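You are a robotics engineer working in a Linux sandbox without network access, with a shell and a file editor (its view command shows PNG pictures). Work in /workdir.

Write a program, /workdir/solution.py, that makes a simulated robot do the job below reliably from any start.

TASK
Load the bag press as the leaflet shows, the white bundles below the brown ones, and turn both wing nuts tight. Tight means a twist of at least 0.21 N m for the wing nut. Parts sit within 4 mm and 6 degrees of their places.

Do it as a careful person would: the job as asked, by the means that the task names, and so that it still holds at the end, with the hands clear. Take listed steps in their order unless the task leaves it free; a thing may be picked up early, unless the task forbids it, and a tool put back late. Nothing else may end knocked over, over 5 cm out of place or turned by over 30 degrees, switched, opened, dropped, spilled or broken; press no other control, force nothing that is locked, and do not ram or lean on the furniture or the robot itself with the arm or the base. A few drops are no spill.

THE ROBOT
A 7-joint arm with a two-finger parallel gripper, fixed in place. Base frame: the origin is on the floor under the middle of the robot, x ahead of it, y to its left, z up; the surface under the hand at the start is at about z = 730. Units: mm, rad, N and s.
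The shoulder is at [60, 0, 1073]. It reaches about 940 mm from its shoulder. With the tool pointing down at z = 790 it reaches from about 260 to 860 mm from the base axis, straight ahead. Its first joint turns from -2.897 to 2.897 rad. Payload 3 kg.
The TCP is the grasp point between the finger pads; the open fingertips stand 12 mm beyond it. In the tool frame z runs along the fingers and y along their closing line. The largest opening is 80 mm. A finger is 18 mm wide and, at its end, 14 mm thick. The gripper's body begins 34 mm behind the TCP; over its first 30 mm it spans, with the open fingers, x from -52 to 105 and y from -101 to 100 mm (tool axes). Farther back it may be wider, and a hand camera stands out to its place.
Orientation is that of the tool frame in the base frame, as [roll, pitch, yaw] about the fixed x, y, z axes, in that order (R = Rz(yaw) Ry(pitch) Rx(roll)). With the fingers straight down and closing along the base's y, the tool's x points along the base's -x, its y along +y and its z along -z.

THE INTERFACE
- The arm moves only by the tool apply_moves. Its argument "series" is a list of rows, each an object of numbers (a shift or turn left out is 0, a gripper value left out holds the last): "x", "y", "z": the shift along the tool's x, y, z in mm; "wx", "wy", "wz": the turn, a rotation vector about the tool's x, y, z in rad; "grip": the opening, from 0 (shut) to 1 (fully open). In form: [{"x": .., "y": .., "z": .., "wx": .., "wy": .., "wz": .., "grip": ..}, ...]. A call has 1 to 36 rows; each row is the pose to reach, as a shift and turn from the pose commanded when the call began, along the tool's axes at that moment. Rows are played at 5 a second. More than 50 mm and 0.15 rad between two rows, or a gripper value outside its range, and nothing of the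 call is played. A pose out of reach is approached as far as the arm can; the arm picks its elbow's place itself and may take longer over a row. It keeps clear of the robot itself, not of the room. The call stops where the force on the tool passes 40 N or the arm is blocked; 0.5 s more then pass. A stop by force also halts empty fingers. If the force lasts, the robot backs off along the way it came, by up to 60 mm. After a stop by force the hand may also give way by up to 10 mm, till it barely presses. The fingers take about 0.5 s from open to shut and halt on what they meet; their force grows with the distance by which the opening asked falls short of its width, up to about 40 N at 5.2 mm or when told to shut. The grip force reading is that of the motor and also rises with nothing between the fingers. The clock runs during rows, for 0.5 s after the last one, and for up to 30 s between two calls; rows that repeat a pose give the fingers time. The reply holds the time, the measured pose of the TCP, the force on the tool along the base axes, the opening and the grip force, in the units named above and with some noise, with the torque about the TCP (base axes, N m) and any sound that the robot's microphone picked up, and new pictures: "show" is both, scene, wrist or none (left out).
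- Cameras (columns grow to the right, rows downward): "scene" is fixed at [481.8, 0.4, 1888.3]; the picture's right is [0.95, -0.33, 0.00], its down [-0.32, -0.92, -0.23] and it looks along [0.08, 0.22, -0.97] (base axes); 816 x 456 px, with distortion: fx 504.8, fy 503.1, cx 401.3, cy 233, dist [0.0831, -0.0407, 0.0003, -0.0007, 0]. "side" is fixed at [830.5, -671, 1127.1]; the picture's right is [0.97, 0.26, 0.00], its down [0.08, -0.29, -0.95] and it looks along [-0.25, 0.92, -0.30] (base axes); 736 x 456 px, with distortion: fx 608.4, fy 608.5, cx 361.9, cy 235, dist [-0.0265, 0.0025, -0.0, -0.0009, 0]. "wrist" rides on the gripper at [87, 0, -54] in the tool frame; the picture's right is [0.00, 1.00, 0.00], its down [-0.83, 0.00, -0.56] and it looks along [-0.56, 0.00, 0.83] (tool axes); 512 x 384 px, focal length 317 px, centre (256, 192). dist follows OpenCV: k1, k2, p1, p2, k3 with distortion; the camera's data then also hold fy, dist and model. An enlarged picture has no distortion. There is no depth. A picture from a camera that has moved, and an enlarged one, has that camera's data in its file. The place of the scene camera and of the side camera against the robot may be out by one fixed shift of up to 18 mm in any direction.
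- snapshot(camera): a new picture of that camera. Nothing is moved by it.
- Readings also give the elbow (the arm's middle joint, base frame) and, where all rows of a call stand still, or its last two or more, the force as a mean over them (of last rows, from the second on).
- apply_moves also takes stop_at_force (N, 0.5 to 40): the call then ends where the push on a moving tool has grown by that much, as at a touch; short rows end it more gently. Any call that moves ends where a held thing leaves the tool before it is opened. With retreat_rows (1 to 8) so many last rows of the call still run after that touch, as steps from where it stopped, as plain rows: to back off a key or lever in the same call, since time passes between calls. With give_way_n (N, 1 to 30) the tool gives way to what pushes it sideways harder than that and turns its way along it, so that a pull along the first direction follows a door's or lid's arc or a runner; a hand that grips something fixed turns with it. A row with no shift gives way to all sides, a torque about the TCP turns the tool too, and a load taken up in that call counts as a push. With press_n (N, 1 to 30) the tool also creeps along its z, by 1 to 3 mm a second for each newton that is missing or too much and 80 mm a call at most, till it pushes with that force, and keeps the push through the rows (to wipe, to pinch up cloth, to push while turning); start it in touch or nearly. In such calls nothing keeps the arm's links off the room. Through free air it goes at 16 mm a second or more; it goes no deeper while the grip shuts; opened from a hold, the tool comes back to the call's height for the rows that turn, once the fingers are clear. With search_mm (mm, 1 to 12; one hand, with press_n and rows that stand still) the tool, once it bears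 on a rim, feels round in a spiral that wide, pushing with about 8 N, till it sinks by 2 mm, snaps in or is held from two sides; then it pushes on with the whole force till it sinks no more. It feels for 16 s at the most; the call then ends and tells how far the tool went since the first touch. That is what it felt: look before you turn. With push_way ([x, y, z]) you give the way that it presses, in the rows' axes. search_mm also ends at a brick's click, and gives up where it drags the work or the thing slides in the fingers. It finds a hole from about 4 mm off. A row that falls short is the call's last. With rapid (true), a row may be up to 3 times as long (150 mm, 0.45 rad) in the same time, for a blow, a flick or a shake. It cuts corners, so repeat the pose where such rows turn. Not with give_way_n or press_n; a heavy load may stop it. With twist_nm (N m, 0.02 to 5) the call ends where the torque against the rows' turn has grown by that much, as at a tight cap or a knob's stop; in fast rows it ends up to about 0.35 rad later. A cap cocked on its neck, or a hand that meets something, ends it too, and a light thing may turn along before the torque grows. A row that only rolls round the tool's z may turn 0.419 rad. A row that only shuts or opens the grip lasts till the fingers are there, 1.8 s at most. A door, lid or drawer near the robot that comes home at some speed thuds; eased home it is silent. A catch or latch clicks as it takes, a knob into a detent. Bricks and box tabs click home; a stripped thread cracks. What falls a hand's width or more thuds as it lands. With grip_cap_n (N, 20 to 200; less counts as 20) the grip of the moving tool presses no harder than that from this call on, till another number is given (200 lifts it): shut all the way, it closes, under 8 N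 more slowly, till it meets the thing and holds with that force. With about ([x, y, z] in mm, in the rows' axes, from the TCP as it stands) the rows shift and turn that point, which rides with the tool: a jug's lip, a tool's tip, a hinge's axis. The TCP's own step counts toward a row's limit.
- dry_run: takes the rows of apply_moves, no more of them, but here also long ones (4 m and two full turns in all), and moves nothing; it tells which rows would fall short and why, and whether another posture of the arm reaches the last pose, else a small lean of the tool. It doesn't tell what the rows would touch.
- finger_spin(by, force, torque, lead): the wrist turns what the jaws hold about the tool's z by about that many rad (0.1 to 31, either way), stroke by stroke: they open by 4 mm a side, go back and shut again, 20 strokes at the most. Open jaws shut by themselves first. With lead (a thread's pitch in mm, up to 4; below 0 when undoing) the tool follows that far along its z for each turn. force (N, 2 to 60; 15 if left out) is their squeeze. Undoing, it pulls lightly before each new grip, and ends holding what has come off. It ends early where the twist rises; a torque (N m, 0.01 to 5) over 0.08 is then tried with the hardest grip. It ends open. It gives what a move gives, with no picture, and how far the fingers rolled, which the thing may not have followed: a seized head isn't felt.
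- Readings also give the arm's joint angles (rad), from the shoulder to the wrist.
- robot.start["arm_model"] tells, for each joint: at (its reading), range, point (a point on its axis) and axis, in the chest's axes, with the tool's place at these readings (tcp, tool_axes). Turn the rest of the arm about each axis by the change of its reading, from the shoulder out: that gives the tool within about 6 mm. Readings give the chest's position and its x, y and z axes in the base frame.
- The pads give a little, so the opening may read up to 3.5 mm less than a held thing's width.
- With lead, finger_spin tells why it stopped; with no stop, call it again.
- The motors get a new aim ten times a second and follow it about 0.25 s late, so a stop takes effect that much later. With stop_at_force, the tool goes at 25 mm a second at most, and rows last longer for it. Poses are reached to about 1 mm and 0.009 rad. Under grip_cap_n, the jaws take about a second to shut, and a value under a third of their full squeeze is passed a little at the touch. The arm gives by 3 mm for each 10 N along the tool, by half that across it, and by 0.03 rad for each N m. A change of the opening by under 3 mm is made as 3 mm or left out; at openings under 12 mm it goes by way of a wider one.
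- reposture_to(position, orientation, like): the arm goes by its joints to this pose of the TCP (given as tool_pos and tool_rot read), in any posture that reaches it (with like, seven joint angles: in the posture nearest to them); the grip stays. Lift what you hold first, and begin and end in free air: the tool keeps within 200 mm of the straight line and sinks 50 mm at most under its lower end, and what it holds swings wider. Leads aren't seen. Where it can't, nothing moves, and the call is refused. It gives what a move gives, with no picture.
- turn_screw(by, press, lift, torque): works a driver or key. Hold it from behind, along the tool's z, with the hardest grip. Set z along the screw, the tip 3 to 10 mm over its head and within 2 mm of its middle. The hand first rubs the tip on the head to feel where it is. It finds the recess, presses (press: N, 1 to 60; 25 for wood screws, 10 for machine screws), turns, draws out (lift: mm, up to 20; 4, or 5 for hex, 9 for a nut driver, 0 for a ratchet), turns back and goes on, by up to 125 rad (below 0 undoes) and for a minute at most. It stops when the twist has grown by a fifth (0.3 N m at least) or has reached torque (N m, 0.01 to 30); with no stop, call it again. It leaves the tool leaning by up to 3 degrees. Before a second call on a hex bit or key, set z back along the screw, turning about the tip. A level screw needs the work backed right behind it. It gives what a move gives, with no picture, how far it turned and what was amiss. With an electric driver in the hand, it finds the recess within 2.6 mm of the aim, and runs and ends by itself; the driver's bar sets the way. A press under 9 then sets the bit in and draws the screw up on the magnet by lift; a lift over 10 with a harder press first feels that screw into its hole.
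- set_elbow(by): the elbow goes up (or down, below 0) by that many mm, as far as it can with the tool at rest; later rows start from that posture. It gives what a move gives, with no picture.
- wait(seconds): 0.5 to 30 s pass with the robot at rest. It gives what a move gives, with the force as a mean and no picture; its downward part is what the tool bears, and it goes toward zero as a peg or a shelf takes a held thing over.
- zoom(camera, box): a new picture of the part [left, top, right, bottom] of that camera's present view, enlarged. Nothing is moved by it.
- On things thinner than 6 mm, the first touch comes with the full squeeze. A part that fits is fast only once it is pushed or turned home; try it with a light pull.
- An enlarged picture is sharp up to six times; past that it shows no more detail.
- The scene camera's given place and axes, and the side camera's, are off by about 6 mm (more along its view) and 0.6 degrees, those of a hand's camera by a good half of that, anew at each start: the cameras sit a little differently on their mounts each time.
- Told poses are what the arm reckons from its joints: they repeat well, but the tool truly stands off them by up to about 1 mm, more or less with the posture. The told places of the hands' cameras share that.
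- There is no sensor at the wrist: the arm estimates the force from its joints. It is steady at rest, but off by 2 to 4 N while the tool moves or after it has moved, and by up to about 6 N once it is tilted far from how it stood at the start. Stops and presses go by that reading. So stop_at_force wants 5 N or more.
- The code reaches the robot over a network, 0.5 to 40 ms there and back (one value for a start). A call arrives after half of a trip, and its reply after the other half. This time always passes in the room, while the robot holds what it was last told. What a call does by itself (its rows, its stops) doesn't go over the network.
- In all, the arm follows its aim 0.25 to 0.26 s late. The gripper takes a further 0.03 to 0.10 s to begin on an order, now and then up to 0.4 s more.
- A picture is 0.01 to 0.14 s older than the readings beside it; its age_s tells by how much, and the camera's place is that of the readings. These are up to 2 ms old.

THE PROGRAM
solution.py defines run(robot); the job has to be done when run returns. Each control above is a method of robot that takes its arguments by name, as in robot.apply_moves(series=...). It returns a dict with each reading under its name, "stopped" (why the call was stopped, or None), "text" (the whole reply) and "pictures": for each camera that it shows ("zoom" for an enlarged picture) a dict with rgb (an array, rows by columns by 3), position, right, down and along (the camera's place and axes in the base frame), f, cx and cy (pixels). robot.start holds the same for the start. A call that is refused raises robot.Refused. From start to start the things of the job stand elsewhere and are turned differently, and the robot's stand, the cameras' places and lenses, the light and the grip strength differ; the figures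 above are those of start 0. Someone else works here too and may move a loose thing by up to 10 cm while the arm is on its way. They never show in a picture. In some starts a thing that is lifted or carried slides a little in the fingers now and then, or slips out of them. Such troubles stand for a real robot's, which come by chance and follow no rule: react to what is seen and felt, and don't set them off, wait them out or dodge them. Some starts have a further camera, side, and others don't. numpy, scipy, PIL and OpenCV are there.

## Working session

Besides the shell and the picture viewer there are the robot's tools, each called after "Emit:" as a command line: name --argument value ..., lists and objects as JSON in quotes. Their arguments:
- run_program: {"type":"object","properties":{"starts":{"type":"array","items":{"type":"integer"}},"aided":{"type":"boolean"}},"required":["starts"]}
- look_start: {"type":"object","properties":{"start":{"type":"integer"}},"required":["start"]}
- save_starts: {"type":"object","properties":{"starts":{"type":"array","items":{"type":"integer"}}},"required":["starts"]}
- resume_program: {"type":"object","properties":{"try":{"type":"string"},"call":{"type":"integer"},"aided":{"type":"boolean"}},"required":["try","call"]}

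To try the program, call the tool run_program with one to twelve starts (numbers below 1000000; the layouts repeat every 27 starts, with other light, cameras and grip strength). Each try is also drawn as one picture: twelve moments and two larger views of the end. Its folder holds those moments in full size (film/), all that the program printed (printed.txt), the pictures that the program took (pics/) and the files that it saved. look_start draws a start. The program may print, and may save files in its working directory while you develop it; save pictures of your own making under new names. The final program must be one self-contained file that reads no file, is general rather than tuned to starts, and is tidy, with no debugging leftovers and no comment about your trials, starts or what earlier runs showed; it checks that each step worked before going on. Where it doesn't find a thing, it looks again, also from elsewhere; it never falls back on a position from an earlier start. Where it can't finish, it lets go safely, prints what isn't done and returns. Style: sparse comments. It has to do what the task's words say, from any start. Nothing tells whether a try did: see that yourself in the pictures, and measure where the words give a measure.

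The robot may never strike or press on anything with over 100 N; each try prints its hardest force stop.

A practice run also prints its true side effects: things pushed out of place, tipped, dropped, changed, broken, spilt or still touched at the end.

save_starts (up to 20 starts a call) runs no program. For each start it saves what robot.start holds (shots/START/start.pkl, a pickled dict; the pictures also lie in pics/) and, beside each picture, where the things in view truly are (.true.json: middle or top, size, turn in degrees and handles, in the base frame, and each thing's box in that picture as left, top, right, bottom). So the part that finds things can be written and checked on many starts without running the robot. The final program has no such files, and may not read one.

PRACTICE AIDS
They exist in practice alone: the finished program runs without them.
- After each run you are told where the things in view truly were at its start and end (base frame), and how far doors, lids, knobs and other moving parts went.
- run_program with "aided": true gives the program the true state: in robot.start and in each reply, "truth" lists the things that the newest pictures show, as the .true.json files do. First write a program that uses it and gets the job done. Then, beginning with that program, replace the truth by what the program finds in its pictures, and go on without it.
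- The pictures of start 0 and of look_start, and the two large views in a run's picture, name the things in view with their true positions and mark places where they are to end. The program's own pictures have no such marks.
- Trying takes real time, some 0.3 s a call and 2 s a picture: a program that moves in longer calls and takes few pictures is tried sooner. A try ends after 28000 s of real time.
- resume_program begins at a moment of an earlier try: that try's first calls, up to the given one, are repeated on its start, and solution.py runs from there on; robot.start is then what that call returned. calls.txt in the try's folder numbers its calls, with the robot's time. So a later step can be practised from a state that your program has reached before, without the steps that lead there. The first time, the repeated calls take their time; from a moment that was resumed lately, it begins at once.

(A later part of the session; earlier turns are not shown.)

```bash
cd /workdir; cat src/f_room* src/g_plan* src/h_hand*
```

```text
# ---------------------------------------------------------------- room for the hand

def skin(low, high, gap):
    """Points on the faces of a box."""
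    points = np.array(list(product(*(np.linspace(a, b, math.ceil((b - a) / gap) + 1) for a, b in zip(low, high)))))
    return points[((points == low) | (points == high)).any(1)]


def skin_of(kind, gap=12):
    x, y, z = SIZES[kind]
    return skin((-x / 2, -y / 2, 0), (x / 2, y / 2, z), gap)


BODY = np.vstack([skin((-52, -101, -110), (52, 101, -34), 11), skin((52, -50, -90), (105, 50, -42), 11),
                  skin((105, -50, -90), (117, 50, -60), 12), skin((-50, -50, -260), (50, 50, -110), 13)])
FINGER = np.vstack([skin((-9, 0, -11), (9, 14, 12), 5), skin((-10, 0, -34), (10, 26, -11), 7)])
LEAFLET_LEAN = radians(27)


def fingers(opening):
    one = FINGER + [0, opening / 2, 0]
    return np.vstack([one, one * [1, -1, 1]])


def tip_depth(pitch):
    """How far the fingertips stand under the TCP."""
    return 12 * math.cos(pitch) + 9 * abs(math.sin(pitch))


def box_of(thing):
    """The middle and the half sizes."""
    if thing.kind == "leaflet":
        return thing.pose.nudged([0, -6, 0, -LEAFLET_LEAN, 0, 0]) @ frame(0, 80, 150), np.array([222, 80, 160])
    half = np.array(SIZES[thing.kind]) / 2
    return thing.pose @ frame(z=half[2]), half


def middle_of(thing):
    return box_of(thing)[0].p


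def gap_to(points, thing):
    middle, half = box_of(thing)
    beyond = np.abs(middle.local(points)) - half
    return np.min(np.linalg.norm(np.maximum(beyond, 0), axis=-1) + np.minimum(beyond.max(-1), 0))


def clearance(points, things):
    return min((gap_to(points, thing) for thing in things), default=math.inf)


class Room:
    """What is known of the table. The parts of the press are posed in the frame of its bed."""

    def __init__(self):
        self.things = []
        self.bed = None
        self.parts = [Thing("bed", frame()), Thing("stud", frame(-STUD_X)), Thing("stud", frame(STUD_X))]
        self.area = None

    def of(self, *kinds):
        return [thing for thing in self.things if thing.kind in kinds]

    def press(self):
        return [Thing(part.kind, self.bed @ part.pose) for part in self.parts] if self.bed else []

    def obstacles(self, but=None):
        sure = [thing for thing in self.things if thing.kind != "metal" or thing.score > 0.22]
        return [thing for thing in sure if thing is not but] + self.press()

    def top(self):
        """The height of the stack over the table."""
        return sum(SIZES[part.kind][2] for part in self.parts if part.kind in COLOUR_OF)

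    def stud(self, end):
        return self.bed.place([end * STUD_X, 0, STUD_HEIGHT])

    def seat(self, end):
        """Where the stud leaves the stack."""
        return self.bed.place([end * STUD_X, 0, self.top()])

    def forget(self, thing):
        self.things = [other for other in self.things if other is not thing]

    def add(self, thing):
        """It takes the place of what was thought to lie there."""
        def replaced(old):
            if old.kind == "leaflet" or (old.kind in COLOUR_OF) != (thing.kind in COLOUR_OF):
                return False
            if thing.kind in COLOUR_OF:
                return over(thing, old.pose.p, 5)
            return length((middle_of(old) - middle_of(thing))[:2]) < 24

        self.things = [old for old in self.things if not replaced(old)] + [thing]

    def spare(self, tool, opening, but=None):
        """The room that the hand has left at this pose, beyond a margin."""
        body = tool.place(BODY)
        return min(clearance(tool.place(fingers(opening)), self.obstacles(but)) - 1.5,
                   clearance(body, self.obstacles()) - 5, body[:, 2].min() - TABLE - 4)

    def hidden(self, point, eye):
        """Whether the press stands between the two."""
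        ray = (eye - point) / length(eye - point)
        return clearance(point + np.outer(np.arange(0, min(400, length(eye - point)), 5), ray), self.press()) < 1

    def floors(self, point):
        """The heights at which a small thing may lie here."""
        floors = [TABLE]
        for thing in self.of(*COLOUR_OF) + self.press():
            if thing.kind in COLOUR_OF and over(thing, point, 3):
                floors.append(thing.pose.p[2] + SIZES[thing.kind][2] + RIB_HEIGHT * (thing.kind == "rest"))
        return floors

    def mark_area(self, plan):
        """The table is free between the things on it, and beyond them as far as it is seen to be bare."""
        slabs = self.of(*COLOUR_OF) + self.press()[:1]
        corners = np.vstack([slab.pose.place(skin_of(slab.kind, 300)) for slab in slabs]
                            + [leaflet.pose.place([(-200, 0, 0), (200, 0, 0)]) for leaflet in self.of("leaflet")])
        hull = np.zeros(plan.seen.shape, np.uint8)
        cv2.fillConvexPoly(hull, cv2.convexHull(np.int32((corners - plan.points[0, 0])[:, :2] / plan.grain)), 1)
        beyond = plan.depth(1 - hull)
        bare = (cv2.blur(plan.maps["table"], (11, 11)) > 0.4) | (beyond < 45)
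        area = np.uint8(hull | (beyond < 130) & (plan.depth(bare) > 80))
        outline = max(cv2.findContours(area, cv2.RETR_EXTERNAL, cv2.CHAIN_APPROX_SIMPLE)[0], key=cv2.contourArea)
        self.area = np.float32(outline * plan.grain + plan.points[0, 0, :2])

    def inside(self, point):
        """How far the point lies within that area."""
        return cv2.pointPolygonTest(self.area, (float(point[0]), float(point[1])), True)


# ---------------------------------------------------------------- planning

CARRY = TABLE + 195


@dataclass
class Grasp:
    tool: Pose
    opening: float
    width: tuple
    pitch: float = 0.0


class Planner:
    def __init__(self, arm, camera, room):
        self.arm, self.chain, self.camera, self.room = arm, arm.chain, camera, room

    def leeway(self, pose):
        """The room that the wrist and the forearm have left at this pose; below 0 where it is out of reach."""
        joints = self.chain.solve(pose)
        if joints is None:
            return -math.inf
        return clearance(self.chain.limbs(joints), self.room.press() + self.room.of("leaflet")) - LIMB_RADIUS

    def reaches(self, *poses):
        return all(self.leeway(pose) > 3 for pose in poses)

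    def roll_to(self, pose):
        return abs(self.chain.roll_of(pose) - self.arm.joints[6])

    def best(self, options, but, enough=4.0, least=0.0):
        """Of (cost, grasp) pairs, the cheapest grasp that is in reach and has room; a tight one costs more."""
        rated = []
        for cost, grasp in sorted(options, key=lambda pair: pair[0]):
            if rated and cost >= min(rated)[0]:
                break
            spare = self.chain.slack(grasp.tool) / 2 - 0.5
            if spare >= least:
                spare = min(spare, self.room.spare(grasp.tool, grasp.opening, but))
            if spare >= least:
                spare = min(spare, self.leeway(grasp.tool) / 2, self.leeway(grasp.tool.lifted_to(CARRY)))
            if spare >= least:
                rated.append((cost + 5 * max(0, enough - spare), len(rated), grasp))
        return min(rated)[2] if rated else None

    def route(self, goal, load):
        """An arc to the goal; by way of the near side of the table where the direct one is tight."""
        start, chain = self.arm.aim, self.chain
        cloud, things = np.vstack([BODY[::3], load]), self.room.of("leaflet")
        path = self.arm.sweep(start, goal)
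        tight = min(20, *(clearance(pose.place(cloud), things) for pose in (start, goal))) - 1
        if all(clearance(pose.place(cloud), things) > tight and chain.solve(pose, 0.03) is not None for pose in path):
            return path
        near = [Pose(chain.polar(chain.azimuth(pose.p), min(chain.radius(pose.p), 540), max(pose.p[2], CARRY)),
                     hand_at(chain.azimuth(pose.p) + pi - chain.roll_of(pose))) for pose in (start, goal)]
        stops = [start, *near, goal]
        return [pose for a, b in zip(stops, stops[1:]) for pose in self.arm.sweep(a, b)]

    def viewpoints(self, point, angles=(), ahead=0.0):
        """Poses with the point in sight of the hand's camera, at these headings first."""
        chain = self.chain
        azimuth, z = chain.azimuth(point), max(CARRY, point[2] + 170)
        poses = sorted((Pose(at_height(point + ahead * way(a), z), hand_at(a)) for a in angles), key=self.roll_to)
        near = chain.polar(azimuth, min(chain.radius(point), 775), z)
        poses += [Pose(near, hand_at(azimuth + radians(turn))) for turn in (180, 250, 110, 300, 215, 145, 360)]
        for pose in poses:
            clear = self.room.spare(pose, 80) > 5 and not self.room.hidden(point, self.camera.pose_at(pose).p)
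            if clear and self.reaches(pose):
                yield pose

    def slab_grasps(self, slab, shifts, pitches):
        width = (40, 56) if "bundle" in slab.kind else (52, 58.5)
        for end, shift, pitch, opening in product((0, pi), shifts, np.radians(pitches), (68, 62)):
            along = slab.pose @ frame(yaw=end)
            tool = Pose(along.place([-shift, 0, 1.5 + tip_depth(pitch)]), along.R @ hand_at(0, pitch))
            cost = 0.2 * abs(shift - 20) + 15 * abs(pitch) + 68 - opening + 0.3 * self.roll_to(tool)
            yield cost, Grasp(tool, opening, width, pitch)

    def slab_grasp(self, slab, but, least=0.0):
        """The hand holds it off its middle, to fit between the studs with its camera."""
        shifts = (20, 30, 40, 0, -20, -40) if slab.kind == "beam" else (20, 30, 40)
        return self.best(self.slab_grasps(slab, shifts, [0]), but, least=least)

    def awkward_grasp(self, slab, but, least=0.0):
        """Any hold that will do to move a slab."""
        return self.best(self.slab_grasps(slab, range(-60, 61, 20), (0, 12, -12, 24, -24, 34)), but, least=least)

    def drag(self, slab, step=12):
        """A tool pose with the shut fingers on a slab, and shifts that slide it toward where it can be gripped."""
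        room, others = self.room, self.room.obstacles(slab)
        top, outline = slab.pose.place([0, 0, SIZES[slab.kind][2]]), slab.pose.place(skin_of(slab.kind))
        tools = []
        for pitch, turn in product((0, 15, -15, 25, -25, 35), range(0, 360, 15)):
            R = hand_at(slab.pose.yaw + radians(turn), radians(pitch))
            tools.append(Pose(top - R @ [-9 * np.sign(pitch), 0, 12], R))

        def shift(node):
            return yawed(self.chain.azimuth(top)) @ [*node, 0] * step

        @cache
        def works(tool, node):
            pose = tools[tool].shifted(shift(node))
            return self.chain.slack(pose) > 4 and room.spare(pose, 0, slab) > 0 and self.reaches(pose)

        tight = min(6, clearance(outline, others) - 1)
        edge = min(25, room.inside(slab.pose.p)) - 25
        queue, done, path, limit = [(0.0, [(0, 0)])], set(), [], 150
        while queue and queue[0][0] < limit:
            cost, nodes = heapq.heappop(queue)
            node = nodes[-1]
            if node in done:
                continue
            done.add(node)
            moved, gap = Thing(slab.kind, slab.pose.shifted(shift(node))), clearance(outline + shift(node), others)
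            pressable = any(all(works(tool, node) for node in nodes[-2:]) for tool in range(len(tools)))
            if not pressable or gap < tight or room.inside(moved.pose.p) < edge:
                continue
            if len(nodes) > 1 and self.slab_grasp(moved, slab, least=5):
                path = nodes
                break
            if not path and self.awkward_grasp(moved, slab, least=2 * (len(nodes) > 1)):
                path, limit = nodes, cost + 14
            for i, j in product((-1, 0, 1), repeat=2):
                more = math.hypot(i, j) * (1 + max(0, 18 - gap) / 8)
                heapq.heappush(queue, (cost + more, nodes + [(node[0] + i, node[1] + j)]))
        legs = [len(list(takewhile(lambda node: works(tool, node), path[:14]))) for tool in range(len(tools))]
        return (tools[np.argmax(legs)], [shift(node) for node in path[1:max(legs)]]) if len(path) > 1 else None

    def washer_grasp(self, washer):
        """On the rest it lies on a rib, which the fingertips may only pass by its sides."""
        rests = [rest for rest in self.room.of("rest") if washer.pose.p[2] > TABLE + 12]
        along = rests[0].pose.yaw if rests else 0.0
        options = []
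        for turn, pitch in product(range(0, 360, 10), np.radians([0, 8, -8, 15, -15])):
            askew = abs(wrap(turn - 90, 180)) * bool(rests)
            sunk = rests and askew <= 30
            R = hand_at(along + radians(turn), pitch)
            if sunk:
                tool = Pose(washer.pose.p + 2 * UP - 8 * R[:, 2], R)
            else:
                tool = Pose(washer.pose.p + 0.8 * UP - R @ [-7 * np.sign(pitch), 0, 12], R)
            cost = 5 * (not sunk) + 60 * abs(pitch) + 0.05 * askew + 0.3 * self.roll_to(tool)
            options.append((cost, Grasp(tool, 40, (26, 32), pitch)))
        return self.best(options, washer)

    def over_nut(self, nut, point, angle, pitch):
        """With the fingertips just clear of what the nut lies on."""
        floor = underside(nut) if underside(nut) > TABLE + 5 else TABLE
        return Pose(at_height(point, floor + 1.6 + tip_depth(pitch)), hand_at(angle, pitch))

    def raising_grasp(self, nut, but):
        """A lying nut, by its wing tips and from its upper side."""
        options = []
        pitches = ((pi, 42), (pi, 35), (0, -26), (pi, 30), (0, -20)) if tilt_of(nut) < 1.75 else ((pi, 10), (0, -10))
        for turn, pitch in pitches:
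            tool = self.over_nut(nut, nut.pose.place([0, 0, 19]), heading(nut.pose.R[:, 2]) + turn, radians(pitch))
            options.append((len(options), Grasp(tool, 62, (45, 52), radians(pitch))))
        return self.best(options, but, enough=2)

    def loose_grasp(self, nut):
        """Any hold that will do to move a nut."""
        span, outward = heading(nut.pose.R[:, 1]), way(self.chain.azimuth(nut.pose.p))
        options = []
        for turn, pitch, short in product(range(0, 360, 10), (0, 15, -15, 25, -28, 32, 38, 44), (0, 8, 14)):
            askew = abs(wrap(turn - 90, 180))
            point = nut.pose.place([0, 0, 19 if askew < 20 else 11]) - short * outward
            tool = self.over_nut(nut, point, span + radians(turn), radians(pitch))
            cost = 0.2 * abs(pitch) + 0.3 * min(askew, 100 - askew) + short
            options.append((cost, Grasp(tool, 62 if askew < 70 else 46, (2, 54), radians(pitch))))
        return self.best(options, nut)

    def standing_grasp(self, nut):
        options = []
        for end in (0, pi):
            tool = Pose(nut.pose.place([0, 0, 19]), hand_at(nut.pose.yaw + end))
            options.append((self.roll_to(tool), Grasp(tool, 62, (45, 52))))
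        return self.best(options, nut)

    def free_spots(self):
        """Places on the table with room around them, the handiest first."""
        chain, room = self.chain, self.room
        azimuth = chain.azimuth(room.bed.p)
        spots = [chain.polar(azimuth + radians(turn), radius, TABLE + 5)
                 for turn in range(-60, 61, 3) for radius in range(400, 751, 25)]
        rated = [(min(150, clearance(spot, room.obstacles())), spot) for spot in spots if room.inside(spot) > 25]
        rated.sort(key=lambda pair: 0.2 * abs(chain.radius(pair[1]) - 540) + 0.03 * length(pair[1] - self.arm.pose.p) - pair[0])
        return [spot for gap, spot in rated if gap > 40]

    def setting_down(self, held, pitch, opening, suits=lambda thing: True):
        """A tool pose with this pitch that lays the held thing on a free spot, the fingertips just over the table."""
        cloud, corners = skin_of(held.kind), skin_of(held.kind, 300)
        for spot in self.free_spots():
            poses = [Pose(at_height(spot, TABLE + 1.6 + tip_depth(pitch)), hand_at(radians(turn), pitch))
                     for turn in range(0, 360, 15)]
            for tool in sorted(poses, key=self.roll_to):
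                laid = Thing(held.kind, tool @ held.pose)
                within = min(map(self.room.inside, laid.pose.place(corners)))
                if within < 5 or clearance(laid.pose.place(cloud), self.room.obstacles()) < 15:
                    continue
                easy = all(self.chain.solve(pose, 0.25) is not None for pose in (tool, tool.lifted_to(CARRY)))
                if easy and self.room.spare(tool.shifted(6 * UP), opening) > 0 and suits(laid):
                    return tool
        raise Trouble("no free place on the table")


# ---------------------------------------------------------------- moving and holding

class Hand:
    """held is posed in the tool frame."""

    def __init__(self, arm, plan, room):
        self.arm, self.plan, self.room = arm, plan, room
        self.held = self.grasp = None

    def rise(self):
        arm = self.arm
        if arm.aim.p[2] < CARRY - 2 and not arm.line(arm.aim.lifted_to(CARRY)):
            self.check_hold()
            arm.move(arm.aim.lifted_to(CARRY))

    def fly(self, goal, opening=None):
        """Goes to the goal, or to the carrying height over it."""
        self.rise()
        load = self.held.pose.place(skin_of(self.held.kind, 25)) if self.held else fingers(80)
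        self.arm.travel(self.plan.route(goal.lifted_to(max(CARRY, goal.p[2])), load), opening)
        self.check_hold()

    def holds(self):
        low, high = self.grasp.width
        return low < self.arm.opening < high

    def check_hold(self):
        if self.held and not self.holds():
            raise Trouble(f"the {self.held.kind} slipped out")

    def hover(self, grasp, gap):
        self.fly(grasp.tool, grasp.opening)
        self.arm.settle(grasp.tool.shifted(gap * UP))

    def take(self, thing, grasp):
        """From the hover over it."""
        arm = self.arm
        if not arm.lower(grasp.tool.p[2], 8) and arm.pose.p[2] > grasp.tool.p[2] + 2:
            raise Trouble(f"the hand met something over the {thing.kind}")
        arm.grip(0, grip_cap_n=28 if "bundle" in thing.kind else 200)
        self.grasp = grasp
        if not self.holds():
            arm.grip(grasp.opening)
            raise Trouble(f"the grip missed the {thing.kind}")
        self.room.forget(thing)
        pose = arm.pose.inverse() @ thing.pose
        self.held = Thing(thing.kind, pose.shifted([0, -middle_of(Thing(thing.kind, pose))[1], 0]))
        self.rise()
        self.check_hold()

    def release(self):
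        self.arm.grip(min(80, max(self.grasp.opening, self.arm.opening + 14)))
        held, self.held = self.held, None
        return Thing(held.kind, self.arm.pose @ held.pose)

    def set_down(self, tool):
        self.fly(tool)
        self.arm.move(tool.shifted(30 * UP))
        self.check_hold()
        self.arm.lower(tool.p[2], 7)
        if self.arm.pose.p[2] > tool.p[2] + 6:
            self.room.add(Thing("metal", frame(*tool.p[:2], TABLE), 0.5))
            raise Trouble(f"something lies where the {self.held.kind} was to go")
        thing = self.release()
        self.room.add(thing)
        self.rise()
        return thing

    def drag(self, slab, tool, shifts):
        """Presses lightly on a slab and slides it a stretch."""
        arm = self.arm
        self.fly(tool, 0)
        arm.move(tool.shifted(15 * UP))
        arm.lower(tool.p[2] - 3, 6)
        if arm.pose.p[2] > tool.p[2] + 4:
            raise Trouble(f"the hand met something over the {slab.kind}")
        pressed = tool.lifted_to(min(arm.pose.p[2], tool.p[2]) - 3.3)
        path = [pressed.shifted(shift) for a, b in zip([0 * UP] + shifts, shifts) for shift in ((a + b) / 2, b)]
        arm.play([pressed] + path + path[-1:])
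        slab.pose = slab.pose.shifted(at_height(arm.pose.p - tool.p, 0))
        self.rise()
```

```bash
cd /workdir; cat src/i_eyes*
```

```text
# ---------------------------------------------------------------- looking

def outline_of(kind):
    return {"washer": washer_outline, "nut": nut_outline}.get(kind, lambda eye: slab_outline(kind, eye))


def stands(nut):
    return tilt_of(nut) < radians(25)


def lies_level(nut):
    """With both wing tips at one height."""
    return tilt_of(nut) > radians(78) and abs(nut.pose.R[2, 1]) < 0.15


class Eyes:
    def __init__(self, robot, hand):
        self.hand, self.arm, self.plan, self.room = hand, hand.arm, hand.plan, hand.room
        self.chain, self.wrist = self.arm.chain, self.plan.camera
        self.scene = Camera(robot, "scene")
        first = View(robot.start["pictures"]["scene"])
        self.middle = first.on_level(first.middle, TABLE)
        self.table_tone = None

    def park(self, other_side=False):
        """Takes the arm out of the scene camera's way."""
        middle = self.chain.azimuth(self.room.bed.p if self.room.bed else self.middle)
        side = -1 if (middle > 0) != other_side else 1
        azimuth = np.clip(middle + side * radians(82), -radians(105), radians(105))
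        self.hand.fly(Pose(self.chain.polar(azimuth, 340, TABLE + 350), hand_at(azimuth + pi)), 80)

    def wanted(self):
        """How many of each slab lie about."""
        placed = [part.kind for part in self.room.press()]
        return {kind: (ORDER.count(kind) or 1) - placed.count(kind) for kind in COLOUR_OF}

    def likely(self, view):
        return lambda thing: (260 < self.chain.radius(thing.pose.p) < 960
                              and not self.room.hidden(middle_of(thing), view.pose.p))

    def read_scene(self, view):
        room, likely = self.room, self.likely(view)
        slabs = find_all_slabs(view, self.middle, 900, 3, self.wanted(), likely)
        for slab in slabs:
            slab.pose = fit_slab(view, slab.kind, slab.pose)[0].lifted_to(TABLE)
        room.things = (find_leaflet(view, self.middle) or room.of("leaflet")) + slabs
        room.things += filter(likely, find_metal(view, self.middle, 900, 2, room.things + room.press()))

    def survey(self, other_side=False):
        self.park(other_side)
        view = self.scene.snapshot()
        self.read_scene(view)
        return view

    def slabs_in(self, view, middle):
        found = []
        for slab in find_all_slabs(view, middle, 330, 2, self.wanted(), self.likely(view)):
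            pose, share = refit_slab(view, slab.kind, slab.pose)
            if share > 0.5:
                found.append(Thing(slab.kind, pose.lifted_to(TABLE), share))
        return found

    def look_around(self, point, turn=pi):
        """A wide look with the hand's camera."""
        room = self.room
        angles = [self.chain.azimuth(point) + turn]
        for pose in islice(self.plan.viewpoints(at_height(point, TABLE + 120), angles, 90), 1):
            self.hand.fly(pose, 80)
            view = self.wrist.snapshot()
            for slab in self.slabs_in(view, point):
                room.add(slab)
            own = view.project(np.vstack([self.arm.pose.place(fingers(80)), *map(room.stud, (-1, 1))]))
            for thing in filter(self.likely(view), find_metal(view, point, 300, 1.25, room.things + room.press())):
                apart = np.linalg.norm(own - view.project(middle_of(thing)), axis=1).min() > 20
                if apart and clearance(middle_of(thing), room.of("washer", "nut")) > 8:
                    room.add(thing)

    def get_bearings(self):
        """Finds the press and the parts, and calibrates both cameras on them."""
        room = self.room
        room.bed = None
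        for other_side in (False, True, False):
            scene = self.survey(other_side)
            if not room.of("bed"):
                continue
            rough = room.of("bed")[0].pose
            azimuth = self.chain.azimuth(rough.p)
            self.hand.fly(Pose(at_height(rough.p, TABLE + 290), hand_at(azimuth + pi)), 80)
            beds = find_slabs(self.wrist.snapshot(), "bed", rough.p, 300, 2, 1)
            if beds:
                break
        else:
            raise Trouble("the press isn't to be found")
        seen = [thing for thing in room.things if thing.kind in COLOUR_OF]
        room.forget(room.of("bed")[0])
        room.bed = beds[0].pose
        pairs = [(rough.p, room.bed.p)]
        for view in self.calibrate():
            pairs[0] = rough.p, room.bed.p
            self.table_tone = view.table_tone()
            for slab, old in product(self.slabs_in(view, room.bed.p), seen):
                if slab.kind == old.kind and length(slab.pose.p - room.bed.p - old.pose.p + rough.p) < 20:
                    pairs.append((old.pose.p, slab.pose.p))
        self.register(scene, pairs)
        self.read_scene(self.scene.corrected(scene))
        room.mark_area(Plan(scene, room.bed.p, 1000, TABLE, 4))

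    def register(self, view, pairs):
        """Shifts, turns and raises the scene camera so that it sees things where they were measured."""
        seen, measured = (np.array([complex(*p[:2]) for p in side]) for side in zip(*pairs))
        a, b = seen - seen.mean(), measured - measured.mean()
        gain = (np.vdot(a, b) + 1e4) / (np.vdot(a, a) + 1e4)
        eye, R = view.told.p, yawed(np.angle(gain))
        foot = measured.mean() + gain * (complex(*eye[:2]) - seen.mean())
        self.scene.base = Pose(np.array([foot.real, foot.imag, TABLE + abs(gain) * (eye[2] - TABLE)]) - R @ eye, R)

    def along_bed(self):
        """Both headings, the handier first."""
        bed = self.room.bed
        return sorted((bed.yaw, bed.yaw + pi), key=lambda angle: self.plan.roll_to(Pose(bed.p, hand_at(angle))))

    def calibrate(self):
        """Looks at the bed and its studs from opposite sides; gives the wide views."""
        arm, room, wrist = self.arm, self.room, self.wrist
        views, offsets = [], []

        def look(end, view):
            views.append((end, view))
            offsets.append(view.told.p - (arm.pose @ wrist.eye).p)

        for turn in (pi, 0):
            self.hand.fly(Pose(at_height(room.bed.p, TABLE + 290), hand_at(self.chain.azimuth(room.bed.p) + turn)))
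            look(0, wrist.snapshot())
        self.adjust(views, 12)
        for angle in self.along_bed():
            for end in (-1, 1):
                tip = room.stud(end)
                self.hand.fly(Pose(tip + 60 * UP - 45 * way(angle), hand_at(angle)))
                look(end, wrist.zoom(tip, 22))
                arm.move(Pose(tip + 22 * UP, hand_at(angle)))
                look(end, wrist.zoom(tip, 22))
        wrist.base = frame(*-np.mean(offsets, axis=0))
        for reach in (12, 3, 2):
            miss = self.adjust(views, reach)
        if miss > 1:
            raise Trouble("the hand's camera couldn't be calibrated")
        return [wrist.corrected(view) for end, view in views if not end]

    def adjust(self, views, reach):
        """Fits the bed's pose and the camera's mount to all the views; gives the usual miss in mm."""
        bed, wrist = self.room.bed, self.wrist
        corners = skin_of("bed", 300)[1::2]
        sightings = []
        for end, view in views:
            wrist.corrected(view)
            if end:
                points = np.array([[end * STUD_X, 0, STUD_HEIGHT]])
                seen = fit_stud(view, self.room.stud(end), reach)[0].p[None]
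            else:
                reaches = np.maximum(reach * np.array([1, 0.75, 0.5, 0.35, 0.25, 0.15]), 1.5)
                pose, _ = fit_pose([view], outline_of("bed"), bed, [5, 5, 5, 0.02, 0.02, 0.03], reaches)
                points, seen = corners, pose.place(corners)
            rays = view.pose.local(seen)
            sightings.append((wrist.base @ view.told, points, rays[:, :2] / rays[:, 2:], 0.3 if end else 0.6))
        spread = np.array([30, 30, 0.7, 0.2, 4, 4, 5, 0.01, 0.01, 0.01])

        def poses(x):
            return bed.lifted_to(TABLE) @ frame(*x[:4]), frame().nudged(x[4:])

        def misses(x):
            placed, mount = poses(x)
            parts = [x / spread]
            for told, points, rays, error in sightings:
                local = (told @ mount).local(placed.place(points))
                parts.append((local[:, :2] - rays * local[:, 2:]).ravel() / error)
            return np.concatenate(parts)

        fit = least_squares(misses, np.zeros(10), x_scale=spread, loss="soft_l1", f_scale=2)
        self.room.bed, wrist.mount = poses(fit.x)
        return 0.3 * float(np.median(np.abs(fit.fun[10:])))

    def over_stud(self, end, angle, radius):
        tip = self.room.stud(end)
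        self.hand.fly(Pose(tip + 70 * UP - 55 * way(angle), hand_at(angle)), 80)
        return self.wrist.zoom(tip, radius)

    def stud_tip(self, end, angle):
        pose, share = fit_stud(self.over_stud(end, angle, 18), self.room.stud(end), 8)
        return pose.p if share > 0.4 else None

    def find_bed(self):
        """For when the press has been moved: looks for its topmost long part."""
        room = self.room
        part = [part for part in room.parts if part.kind in ("bed", "board", "beam")][-1]
        angle = self.along_bed()[0]
        self.hand.fly(Pose(at_height(room.bed.p + 40 * way(angle), part.pose.p[2] + TABLE + 320), hand_at(angle)), 80)
        view = self.wrist.snapshot()
        guesses = [room.bed @ part.pose @ frame(yaw=radians(turn)) for turn in range(-44, 45, 2)]
        found = search_edges(view, outline_of(part.kind), guesses, 120, 2)[:4]
        pose, share = max((fit_slab(view, part.kind, pose) for _, pose in found), key=lambda pair: pair[1])
        if share > 0.55:
            room.bed = pose.lifted_to(room.bed.p[2])

    def find_studs(self):
        """Measures again where the press stands."""
        room = self.room
        for _ in range(2):
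            angle = self.along_bed()[0]
            a, b = (self.stud_tip(end, angle) for end in (-1, 1))
            if a is not None and b is not None and abs(length(b - a) - 2 * STUD_X) < 2:
                room.bed = Pose(at_height((a + b) / 2, room.bed.p[2]), yawed(heading(b - a)))
                return
            self.find_bed()
        raise Trouble("the studs aren't to be seen")

    def find_stud(self, end):
        """The same, for work at one stud."""
        room = self.room
        for angle in self.along_bed():
            tip = self.stud_tip(end, angle)
            if tip is not None:
                room.bed = room.bed.shifted(tip - room.stud(end))
                return
            self.find_bed()
        raise Trouble("the stud isn't to be seen")

    def look_along(self, slab, skip=0):
        top = slab.pose.place([0, 0, SIZES[slab.kind][2]])
        angles = slab.pose.yaw, slab.pose.yaw + pi
        for pose in islice(self.plan.viewpoints(top + UP, angles, SIZES[slab.kind][0] / 2 - 50), skip, None):
            self.hand.fly(pose, 80)
            return self.wrist.snapshot()
        raise Trouble(f"no place to look at the {slab.kind} from")

    def measure_slab(self, slab):
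        """Looks till it is found where it was expected; None if it isn't there."""
        room, failures = self.room, 0
        for _ in range(4):
            found = self.slabs_in(self.look_along(slab, failures), slab.pose.p)
            for thing in found:
                room.add(thing)
            near = [thing for thing in found if thing.kind == slab.kind and length(thing.pose.p - slab.pose.p) < 150]
            if not near:
                failures += 1
                if failures == 2:
                    break
                continue
            room.forget(slab)
            expected, slab = slab.pose, min(near, key=lambda thing: length(thing.pose.p - slab.pose.p))
            if length(slab.pose.p - expected.p) < 20 and abs(wrap(slab.pose.yaw - expected.yaw, pi)) < 0.15:
                return slab
        room.forget(slab)
        return None

    def identify(self, view, place):
        """The washer or nut near that place, if there is one."""
        point, floors = middle_of(place), self.room.floors(place.pose.p)
        base = min(floors, key=lambda z: abs(z - place.pose.p[2]))
        things = [Thing("nut", *fit_nut(view, point, 25, base)), Thing("washer", *fit_washer(view, point, 25, floors))]
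        things = [thing for thing in things if thing.score > 0.45 and greyness(view, thing, self.table_tone) > 0.45]
        return max(things, key=lambda thing: thing.score, default=None)

    def measure_metal(self, place):
        """Tells a washer from a nut, and measures it from two sides; None if it is neither."""
        room, thing, views = self.room, place, []
        room.forget(place)
        for pose in self.plan.viewpoints(middle_of(place) + 15 * UP):
            if views and pose.apart(self.arm.pose)[1] < 0.5:
                continue
            self.hand.fly(pose, 80)
            views.append(self.wrist.zoom(middle_of(thing), 50))
            if len(views) == 2:
                break
            thing = self.identify(views[0], place)
            if not thing:
                return None
        if not views:
            return None
        spread = [3, 3, 3, 0.15, 0.15, 0.15 * (thing.kind == "nut")]
        thing.pose, thing.score = fit_pose(views, outline_of(thing.kind), thing.pose, spread, [4, 3, 2, 1.5, 1, 0.8])
        if thing.score < 0.44:
            return None
        if tilt_of(thing) < radians(6):
            thing.pose = frame(*thing.pose.p, thing.pose.yaw)
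        # Depth is the least certain, so the part is slid along the line of sight onto what it lies on.
        rise = min(np.array(room.floors(middle_of(thing))) - underside(thing), key=abs)
        sight = np.mean([view.pose.p for view in views], axis=0) - middle_of(thing)
        if abs(rise) < 5.5:
            thing.pose = thing.pose.shifted(sight * rise / sight[2])
        room.add(thing)
        return thing

    def check(self, thing):
        """A last look from close above."""
        if thing.kind in COLOUR_OF:
            pose, share = fit_slab(self.wrist.snapshot(), thing.kind, thing.pose)
        else:
            view, spread = self.wrist.zoom(middle_of(thing), 32), [1.5, 1.5, 1.5, 0.03, 0.03, 0.03]
            pose, share = fit_pose([view], outline_of(thing.kind), thing.pose, spread, [3, 2.5, 2, 1.5, 1, 0.7])
        if share < 0.35 or length(pose.p - thing.pose.p) > 3.5:
            raise Trouble(f"the {thing.kind} isn't where it was")

    def in_hand(self):
        """Measures how the held thing sits in the fingers, where it may have slid or tilted."""
        held, tool = self.hand.held, self.arm.pose
        if held.kind in COLOUR_OF:
            view, spread, reaches = self.wrist.snapshot(), [0, 1, 3, 0, 0.08, 0.02], [4, 3, 2, 1.2, 0.8, 0.5]
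        else:
            tilt = 0.1 if held.kind == "washer" else 0.01
            view, spread, reaches = self.wrist.zoom(tool.p, 28), [2, 2, 2, tilt, tilt, 0], [2.5, 2, 1.5, 1, 0.7, 0.5]
        slides = [frame().nudged([0, 0, z, 0, pitch, 0]) for z, pitch in ((0, 0), (3, 0), (-3, 0), (0, 0.1), (0, -0.1))]
        fits = [fit_pose([view], outline_of(held.kind), tool @ slide @ held.pose, spread, reaches) for slide in slides]
        pose, share = max(fits, key=lambda pair: pair[1] - 0.04 * (pair is not fits[0]))
        if share > (0.55 if held.kind == "nut" else 0.75):
            held.pose = tool.inverse() @ pose
        return share

    def top_slab(self, kind):
        """The best fit of a new slab of this kind on the stack, rated by its short edges."""
        expected = self.room.bed @ frame(z=self.room.top())
        view = self.look_along(Thing(kind, expected))
        guesses = [expected @ frame(yaw=radians(turn)) for turn in range(-30, 31, 2)]
        _, pose = search_edges(view, outline_of(kind), guesses, 30, 1.2)[0]
        pose, _ = fit_pose([view], outline_of(kind), pose, [4, 4, 1, 0, 0, 0.03], [3, 2, 1.5, 1.2])

        def cross_edges(eye):
            points, tangents = slab_outline(kind, eye)
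            across = np.abs(tangents[:, 0]) < 1
            return points[across], tangents[across]

        _, share = fit_pose([view], cross_edges, pose, [0.1, 0, 0, 0, 0, 0], [1.2])
        return Thing(kind, pose, share)

    def washer_on(self, end):
        seat = self.room.seat(end)
        view = self.over_stud(end, self.along_bed()[0], 36)
        pose, share = fit_washer(view, seat, 6, [seat[2]])
        return share > 0.5 and length(pose.p - seat) < 4

    def nut_on(self, end):
        """The nut on a stud, if there is one."""
        room = self.room
        tip = room.stud(end)
        view = self.over_stud(end, self.chain.azimuth(tip) + pi + 1.5, 40)
        guesses = [frame(*tip - depth * UP, radians(turn)) for depth in (3, 7, 11) for turn in range(0, 180, 6)]
        nut = Thing("nut", *best_fit(view, nut_outline, guesses, 8, 0.5, [2, 2, 3, 0, 0, 0.1], 5))
        if nut.score < 0.4 or greyness(view, nut, self.table_tone) < 0.45:
            return None
        sight = view.pose.p - nut.pose.p
        nut.pose = nut.pose.shifted(sight * (tip[2] - 9 - nut.pose.p[2]) / sight[2])
        room.bed = room.bed.shifted(at_height(nut.pose.p - tip, 0))
        return nut
```

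```bash
cd /workdir; cat src/j_job*; cat dev/trace.py; cat dev/build.sh
```

```text
# ---------------------------------------------------------------- the job

TWIST = 0.8
LEAD = 1.5
ATTEMPTS = 8


class Job:
    """lost is where the hand last missed or lost a part."""

    def __init__(self, robot):
        self.arm, self.room = Arm(robot), Room()
        self.chain = self.arm.chain
        self.plan = Planner(self.arm, HandCamera(self.arm), self.room)
        self.hand = Hand(self.arm, self.plan, self.room)
        self.eyes = Eyes(robot, self.hand)
        self.lost = None

    def steps(self):
        """Each has a name, an action and a test of its outcome."""
        yield "finding the press", self.eyes.get_bearings, None
        for number, kind in enumerate(ORDER, 1):
            yield f"layer {number} ({kind})", partial(self.lay_slab, kind), partial(self.slab_laid, kind)
        for number, end in enumerate((-1, 1), 1):
            yield f"washer {number}", partial(self.put_washer, end), partial(self.eyes.washer_on, end)
        for number, end in enumerate((-1, 1), 1):
            yield f"wing nut {number}", partial(self.put_nut, end), partial(self.eyes.nut_on, end)
        yield "tightening the wing nuts", self.tighten, None

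    def attempt(self, action, test):
        self.lost, reason = None, "it didn't pass its check"
        for _ in range(ATTEMPTS):
            try:
                action()
                if not test:
                    return
            except Trouble as trouble:
                reason = trouble
                self.recover()
            with suppress(Trouble):
                if test and test():
                    return
        raise Trouble(reason)

    def recover(self):
        """Ends with the hand empty and up; what it held goes back where it was taken."""
        arm, hand = self.arm, self.hand
        with suppress(Trouble):
            if hand.held and hand.holds():
                hand.set_down(hand.grasp.tool)
        if hand.held and hand.holds():
            arm.lower(TABLE + 16, 7)
            hand.release()
        hand.held, self.lost = None, at_height(arm.pose.p, TABLE)
        with suppress(Trouble):
            hand.rise()
        arm.grip(80)

    def searches(self, near):
        """Ever wider ways to look for a part."""
        eyes, room = self.eyes, self.room
        if near is not None:
            eyes.look_around(near)
        yield
        yield eyes.survey()
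        azimuth = self.chain.azimuth(room.bed.p)
        for turn, radius in product(range(-54, 55, 27), (400, 620)):
            point = self.chain.polar(azimuth + radians(turn), radius, TABLE)
            if room.inside(point) > -120:
                yield eyes.look_around(point)
        for turn in (0, pi / 2, -pi / 2):
            yield eyes.look_around(room.bed.p, turn)
        yield eyes.survey(other_side=True)

    def find_slab(self, kind):
        """One that fell comes first, since it may lie on other parts."""
        def order(slab):
            if self.lost is not None:
                return 0, length(slab.pose.p - self.lost)
            return not self.plan.slab_grasp(slab, slab), self.chain.radius(slab.pose.p)

        for _ in self.searches(self.lost):
            for place in sorted(self.room.of(kind), key=order):
                slab = self.eyes.measure_slab(place)
                if slab:
                    return slab
        raise Trouble(f"no {kind} is to be found")

    def find_metal(self, kind, grasp_for):
        room, tried = self.room, []
        rests = room.of("rest")

        def odds(thing):
            on_rest = any(over(rest, thing.pose.p, 5) for rest in rests)
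            off_table = max(0, -room.inside(thing.pose.p))
            fallen = self.lost is not None and length(thing.pose.p - self.lost) < 130 and thing.score > 0.22
            return (fallen, thing.kind == kind, off_table < 100, on_rest == (kind == "washer"),
                    thing.score - off_table / 200)

        near = rests[0].pose.p if self.lost is None and kind == "washer" and rests and not room.of(kind) else self.lost
        for _ in self.searches(near):
            for place in sorted(room.of(kind, "metal"), key=odds, reverse=True):
                if sum(length((place.pose.p - point)[:2]) < 20 for point in tried) < 2:
                    tried.append(place.pose.p)
                    thing = self.eyes.measure_metal(place)
                    if thing and thing.kind == kind and grasp_for(thing):
                        return thing
        raise Trouble(f"no {kind} is to be found within reach")

    def pick(self, thing, grasp):
        if not grasp:
            raise Trouble(f"there is no room to get at the {thing.kind}")
        self.hand.hover(grasp, 42 if thing.kind in COLOUR_OF else 32)
        self.eyes.check(thing)
        self.hand.take(thing, grasp)

    def pick_slab(self, kind):
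        """One that is hard to get at is first slid or moved to a handier place."""
        hand, plan = self.hand, self.plan
        slab = self.find_slab(kind)
        for _ in range(8):
            grasp = plan.slab_grasp(slab, slab)
            if grasp:
                return self.pick(slab, grasp)
            slide = plan.drag(slab)
            if slide:
                hand.drag(slab, *slide)
            else:
                grasp = plan.awkward_grasp(slab, slab)
                self.pick(slab, grasp)
                tool = plan.setting_down(hand.held, grasp.pitch, 70, lambda laid: plan.slab_grasp(laid, None, 3))
                slab = hand.set_down(tool)
            slab = self.eyes.measure_slab(slab) or self.find_slab(kind)
        raise Trouble(f"the {kind} can't be brought into reach")

    def hold_over(self, targets, gap):
        """Brings the held thing over the handiest target, gap above the studs; gives the tool's pose at the target."""
        held = self.hand.held
        targets = [target for target in targets if self.plan.reaches(target @ held.pose.inverse())]
        if not targets:
            raise Trouble("the press is out of reach")
        target = min(targets, key=lambda target: self.plan.roll_to(target @ held.pose.inverse()))
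        self.hand.fly(target @ held.pose.inverse())
        if "bundle" not in held.kind:
            self.eyes.in_hand()
        tool = target @ held.pose.inverse()
        self.arm.settle(tool.shifted((self.room.stud(1)[2] + gap - target.p[2]) * UP))
        return tool

    def put_down(self, z, margin):
        self.arm.lower(z, 8)
        self.hand.check_hold()
        if self.arm.pose.p[2] > z + margin:
            raise Trouble(f"the {self.hand.held.kind} doesn't go down")
        self.hand.release()
        self.hand.rise()

    def lay_slab(self, kind):
        room = self.room
        askew = [slab for slab in room.of(kind) if over(room.press()[0], slab.pose.p, 0) and slab.pose.p[2] > TABLE + 5]
        if askew:
            room.forget(askew[0])
            self.pick(askew[0], self.plan.slab_grasp(askew[0], None))
        else:
            self.pick_slab(kind)
        tool = self.hold_over([room.bed @ frame(z=room.top(), yaw=end) for end in (0, pi)], 4)
        self.put_down(tool.p[2] - 2, 7 if "bundle" in kind else 5)

    def slab_laid(self, kind):
        room = self.room
        self.eyes.find_studs()
        slab = self.eyes.top_slab(kind)
        if slab.score < (0.38 if self.lost is None else 0.5):
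            return False
        pose = room.bed.inverse() @ slab.pose
        if length(pose.p[:2]) > (2.4 if "bundle" in kind else 3.5) or abs(wrap(pose.yaw, pi)) > radians(2.5):
            room.add(Thing(kind, slab.pose.lifted_to(room.seat(0)[2] + 1)))
            return False
        room.things = [thing for thing in room.things if not over(slab, thing.pose.p, 0)]
        room.parts.append(Thing(kind, frame(z=room.top())))
        return True

    def put_washer(self, end):
        self.eyes.find_stud(end)
        washer = self.find_metal("washer", self.plan.washer_grasp)
        self.pick(washer, self.plan.washer_grasp(washer))
        tool = self.hold_over([Pose(self.room.seat(end), yawed(radians(turn))) for turn in range(0, 360, 15)], 3)
        self.put_down(tool.p[2] + 1, 4)

    def raise_nut(self, nut, grasp):
        """Tips a nut up as far as the hand can; one that leans on its wings is only laid flat."""
        hand = self.hand
        self.pick(nut, grasp)
        turn = tilt_of(nut) - radians(88) if tilt_of(nut) > radians(100) else radians(75)
        pitch = np.clip(grasp.pitch - np.sign(grasp.pitch) * turn, radians(-28), radians(45))
        tool = self.plan.setting_down(hand.held, pitch, 64)
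        return hand.set_down(tool.shifted(max(0, TABLE - underside(Thing("nut", tool @ hand.held.pose))) * UP))

    def stand_nut(self):
        """Gets a nut upright on the table, by way of a handier place where need be."""
        hand, plan = self.hand, self.plan
        nut = self.find_metal("nut", plan.loose_grasp)
        for _ in range(8):
            if stands(nut) and (grasp := plan.standing_grasp(nut)):
                return nut, grasp
            if lies_level(nut) and (grasp := plan.raising_grasp(nut, nut)):
                nut = self.raise_nut(nut, grasp)
            else:
                grasp = plan.loose_grasp(nut)
                self.pick(nut, grasp)
                nut = hand.set_down(plan.setting_down(hand.held, grasp.pitch, 64, lambda laid: (
                    plan.standing_grasp(laid) if stands(laid) else plan.raising_grasp(laid, None))))
            self.lost = nut.pose.p
            nut = self.eyes.measure_metal(nut)
            if not nut or nut.kind != "nut":
                nut = self.find_metal("nut", plan.loose_grasp)
        raise Trouble("the nut won't stand")

    def start_nut(self, end):
        arm, hand, room = self.arm, self.hand, self.room
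        self.eyes.find_stud(end)
        self.pick(*self.stand_nut())
        tip = room.stud(end)
        wound_back = hand_at(self.chain.azimuth(tip) + pi + 3.1)
        tool = self.hold_over([Pose(tip, yawed(heading(wound_back @ hand.held.pose.R[:, 0])))], 3)
        arm.lower(tool.p[2] - 4, 7)
        hand.check_hold()
        arm.roll(4.9, 0, 0.25, press_n=6)
        threaded = arm.pose
        arm.play([threaded.shifted(pull * UP) for pull in (1, 2, 3, 4, 4)])
        if arm.pose.p[2] > threaded.p[2] + 1.4:
            raise Trouble("the nut doesn't take on the thread")
        arm.move(threaded.shifted(UP))
        room.parts.append(Thing("metal", room.bed.inverse() @ Pose(tip + 3 * UP, room.bed.R)))
        hand.release()
        hand.rise()

    def put_nut(self, end):
        if not self.eyes.nut_on(end):
            self.start_nut(end)
        self.screw(end, 5, 0.4)

    def grip_hub(self):
        """Tries a little higher where the fingertips close on the washer."""
        arm = self.arm
        for _ in range(3):
            if 15 < arm.grip(0, grip_cap_n=200) < 24:
                return
            arm.grip(62)
            arm.move(arm.aim.shifted(2 * UP))
        raise Trouble("the grip missed the nut's hub")

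    def screw(self, end, strokes, step):
        """Turns a nut by its hub, half a turn a stroke; tells whether it stood firm against the twist."""
        arm, chain = self.arm, self.chain
        nut = self.eyes.nut_on(end)
        if not nut:
            self.eyes.find_bed()
            raise Trouble("the nut isn't on its stud")
        grip = at_height(nut.pose.p, self.room.seat(end)[2] + SIZES["washer"][2] + 14.5)
        tools = [Pose(grip, hand_at(nut.pose.yaw + side * pi / 2)) for side in (-1, 1)]
        tool = min(tools, key=lambda tool: (chain.solve(tool, 0.15) is None, chain.roll_of(tool)))
        self.hand.fly(tool, 62)
        arm.settle(tool.shifted(28 * UP))
        if not arm.lower(grip[2], 8) and arm.pose.p[2] > grip[2] + 3:
            raise Trouble("the hand met something over the nut")
        for left in reversed(range(strokes)):
            self.grip_hub()
            start = arm.joints[6]
            angle = min(pi, chain.high[6] - 0.2 - start)
            sink = LEAD * angle / (2 * pi)
            free = arm.roll(angle, sink, step, twist_nm=TWIST)
            rolled = arm.joints[6] - start
            arm.grip(62)
            if not free or not left:
                break
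            arm.roll(-pi, -sink, 0.41)
        self.hand.rise()
        # The fingers may slide on the hub till they bear on the wings, so only a look tells if the nut turned.
        after = not free and rolled < 1.2 and self.eyes.nut_on(end)
        return bool(after) and abs(wrap(after.pose.yaw - nut.pose.yaw, pi)) < radians(4)

    def tighten(self):
        """By turns, till both nuts stand firm one after the other."""
        before = False
        for end in (-1, 1) * 14:
            firm = self.screw(end, 1, 0.15)
            if firm and before:
                return
            before = firm
        raise Trouble("the nuts don't get tight")


def run(robot):
    job = Job(robot)
    steps = list(job.steps())
    for done, (name, action, test) in enumerate(steps):
        try:
            job.attempt(action, test)
        except (Trouble, robot.Refused) as trouble:
            print(f"Stopped at {name}: {trouble}. Not done: {', '.join(step[0] for step in steps[done:])}.")
            break
    with suppress(Trouble, robot.Refused):
        job.recover()
        job.eyes.park()


# ======== dev trace
import traceback as _tb, time as _time, pickle as _pickle
_LOG=open('log.txt','w'); _D=[0]; _N=[0]; _P=[0]; _JOB=[None]; _TRUTH=[None]
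def _f(x):
    if isinstance(x,Pose):
        e=Rotation.from_matrix(x.R)
        if x.R[2,2]<-.5: s='h%.1f/%.1f'%(math.degrees(x.yaw),math.degrees(math.asin(x.R[2,0])))
        else: s='%.1f/%.1f/%.1f'%tuple(e.as_euler('ZYX',degrees=True))
        return '<%.1f %.1f %.1f %s>'%(*x.p,s)
    if isinstance(x,Thing): return '%s%s%.2f'%(x.kind,_f(x.pose),x.score)
    if isinstance(x,Grasp): return 'G%s%d'%(_f(x.tool),x.opening)
    if isinstance(x,np.ndarray): return str(np.round(x,1).tolist()) if x.size<8 else 'arr'
    if isinstance(x,(list,tuple)): return '['+' '.join(_f(y) for y in x[:4])+(' +%d'%(len(x)-4) if len(x)>4 else '')+']'
    if isinstance(x,(float,np.floating)): return '%.2f'%x
    if isinstance(x,(str,int,bool,np.bool_)) or x is None: return str(x)
    return '.'
def say(*a): _LOG.write('  '*_D[0]+' '.join(x if isinstance(x,str) else _f(x) for x in a)+'\n'); _LOG.flush()
def _wrap(owner,name,deep=True,after=None):
    fn=getattr(owner,name) if owner else globals()[name]
    def w(*a,**k):
        b=a[1:] if owner else a
        if deep: say('>',name,*b,'#%d'%_N[0]); _D[0]+=1
        try: r=fn(*a,**k)
        except Trouble as e:
            if deep: _D[0]-=1
            if not getattr(e,'said',0): say('!!',name,str(e)); e.said=1
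            raise
        if deep: _D[0]-=1
        if not deep: say('=',name,*b,'->',r,*(after(a[0]) if after else ()))
        elif r is not None or after: say('<',name,r,*(after(a[0]) if after else ()))
        return r
    if owner: setattr(owner,name,w)
    else: globals()[name]=w
for _n in 'lay_slab slab_laid put_washer put_nut start_nut raise_nut stand_nut screw tighten recover pick hold_over'.split():
    if hasattr(Job,_n): _wrap(Job,_n)
for _n in 'take set_down drag'.split(): _wrap(Hand,_n)
for _n in 'get_bearings measure_slab measure_metal check'.split(): _wrap(Eyes,_n)
for _n in 'top_slab nut_on slabs_in washer_on identify stud_tip'.split(): _wrap(Eyes,_n,False)
_wrap(Eyes,'adjust',False,lambda s:(s.room.bed,s.wrist.mount,s.wrist.base))
_wrap(Eyes,'register',False,lambda s:(s.scene.base,))
_wrap(Eyes,'look_around',False,lambda s:tuple(s.room.of('metal')))
_ih=Eyes.in_hand
def _ih2(s):
    a=s.hand.held.pose; r=_ih(s); say('= in_hand',s.hand.held.kind,s.hand.held.pose.p-a.p,np.degrees(turn_between(a.R,s.hand.held.pose.R)),r); return r
Eyes.in_hand=_ih2
def _after(name,who,show):
    fn=globals()[name]
    def w(*a):
        import sys
        r=fn(*a)
        if sys._getframe(1).f_code.co_name in who: say('.',name,show(r))
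        return r
    globals()[name]=w
_after('fit_stud',['stud_tip'],lambda r:r[1]); _after('fit_washer',['washer_on','identify'],lambda r:r); _after('fit_nut',['identify'],lambda r:r); _after('best_fit',['nut_on'],lambda r:r); _after('greyness',['nut_on','<listcomp>','identify'],lambda r:r)
_pl=Arm.play
def _pl2(s,*a,**k):
    import sys
    r=_pl(s,*a,**k)
    if sys._getframe(1).f_code.co_name=='start_nut': say('= pull',*_st(s))
    return r
Arm.play=_pl2
_wrap(Eyes,'find_bed',False,lambda s:(s.room.bed,))
_wrap(Eyes,'find_studs',False,lambda s:(s.room.bed,))
_wrap(Eyes,'read_scene',False,lambda s:tuple(s.room.things))
_st=lambda s:(s.pose,'F',np.array(s.reply['force']),'T',s.reply['ft_torque'][2],'op',s.opening,str(s.reply['stopped'] or '')[15:45])
for _n in 'lower roll grip'.split(): _wrap(Arm,_n,False,_st)
_wrap(Arm,'settle',False,lambda s:(s.pose,))
_wrap(Planner,'drag',False)
_fp=fit_pose
def fit_pose(views,outline,guess,spread,reaches):
    r=_fp(views,outline,guess,spread,reaches)
    import sys
    if sys._getframe(1).f_code.co_name=='check' or sys._getframe(2).f_code.co_name=='check': say('fit',guess.inverse()@r[0],r[1])
    return r
_NAME={'press bed':'bed','white bag bundle':'white bundle','brown bag bundle':'brown bundle','press board':'board','press beam':'beam','wing nut':'nut'}
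class _Robot:
    def __init__(s,r): s._r=r; s.start=r.start; s.Refused=r.Refused
    def __getattr__(s,n):
        fn=getattr(s._r,n)
        def w(**k):
            o=fn(**k); _N[0]+=1
            if n in('snapshot','zoom'):
                say('pic #%d %s'%(_N[0],k['camera']))
                j=_JOB[0]; T=o.get('truth')
                import sys
                if T and sys._getframe(3).f_code.co_name=='nut_on':
                    m=j.arm.pose.p
                    say('  truth stud',*[np.array(min((t for t in T if t['name']==x),key=lambda t:length(np.array(t['centre'])-m),default={'centre':[0]})['centre']) for x in('wing nut','washer')])
                if T and j and j.hand.held:
                    mine=j.arm.pose@j.hand.held.pose; m=middle_of(Thing(j.hand.held.kind,mine))
                    t=min(T,key=lambda t:length(np.array(t['centre'])-m)); say('  truth held',t['name'],(np.array(t['centre'])-m)@j.arm.pose.R,wrap(t['yaw']-math.degrees(mine.yaw),180),t['tilt'])
            if n=='reposture_to': say('reposture #%d'%_N[0])
            if o.get('stopped') and not(k.get('stop_at_force') or k.get('twist_nm')): say('STOP #%d'%_N[0],str(o['stopped']))
            for key in set(o)-set(s.start)-{'truth','mean force','stops so far','stops so far 1',*[x for x in o if x.startswith(('stopped','stops so'))],"joints allow a turn about the tool's z of"}:
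                if n=='apply_moves': say('key',key,str(o[key])[:80])
            return o
        return w
_init=Job.__init__
def _i(s,r): _init(s,r); _JOB[0]=s
Job.__init__=_i
_run=run
def run(robot):
    t=_time.process_time()
    try: _run(_Robot(robot))
    except Exception: say(_tb.format_exc()); print(_tb.format_exc()[-600:])
    say('END calls',_N[0],'cpu',_time.process_time()-t,'time',_JOB[0].arm.reply['time_s'])
    print('calls',_N[0],'troubles:',' | '.join(l.strip()[3:].replace('stopped in row','row').split(';')[0][:60] for l in open('log.txt') if l.strip().startswith('!!'))[:500])
    if 'truth' in robot.start:
        T=robot.snapshot(camera='scene')['truth']; b=[t for t in T if t['name']=='press bed']
        if b:
            B=Pose(at_height(b[0]['centre'],0),yawed(radians(b[0]['yaw'])))
            say('FINAL',' '.join('%s(%.0f,%.0f,%.0f,%.0f)'%(_NAME.get(t['name'],t['name'])[:3],*B.local(t['centre']),wrap(t['yaw']-b[0]['yaw'],180)*(t['size'][0]>100)) for t in sorted(T,key=lambda t:t['centre'][2]) if t['name'] not in('press bed','washer rest','leaflet')))
_dr=Planner.drag
def _dr2(s,slab):
    r=_dr(s,slab)
    if r is None:
        say('room',*s.room.things)
        _pickle.dump(([(t.kind,t.pose.p,t.pose.R,t.score) for t in s.room.things],s.room.area,s.room.bed.p,s.room.bed.R,len(s.room.parts)),open('room%d.pkl'%_N[0],'wb'))
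    return r
Planner.drag=_dr2
#!/bin/bash
cd /workdir
cat src/?_*.py > solution.py
[ "$1" = final ] || cat dev/trace.py $1 >> solution.py
python3 -m py_compile solution.py && (python3 -m pyflakes solution.py 2>/dev/null; wc -l solution.py)
```

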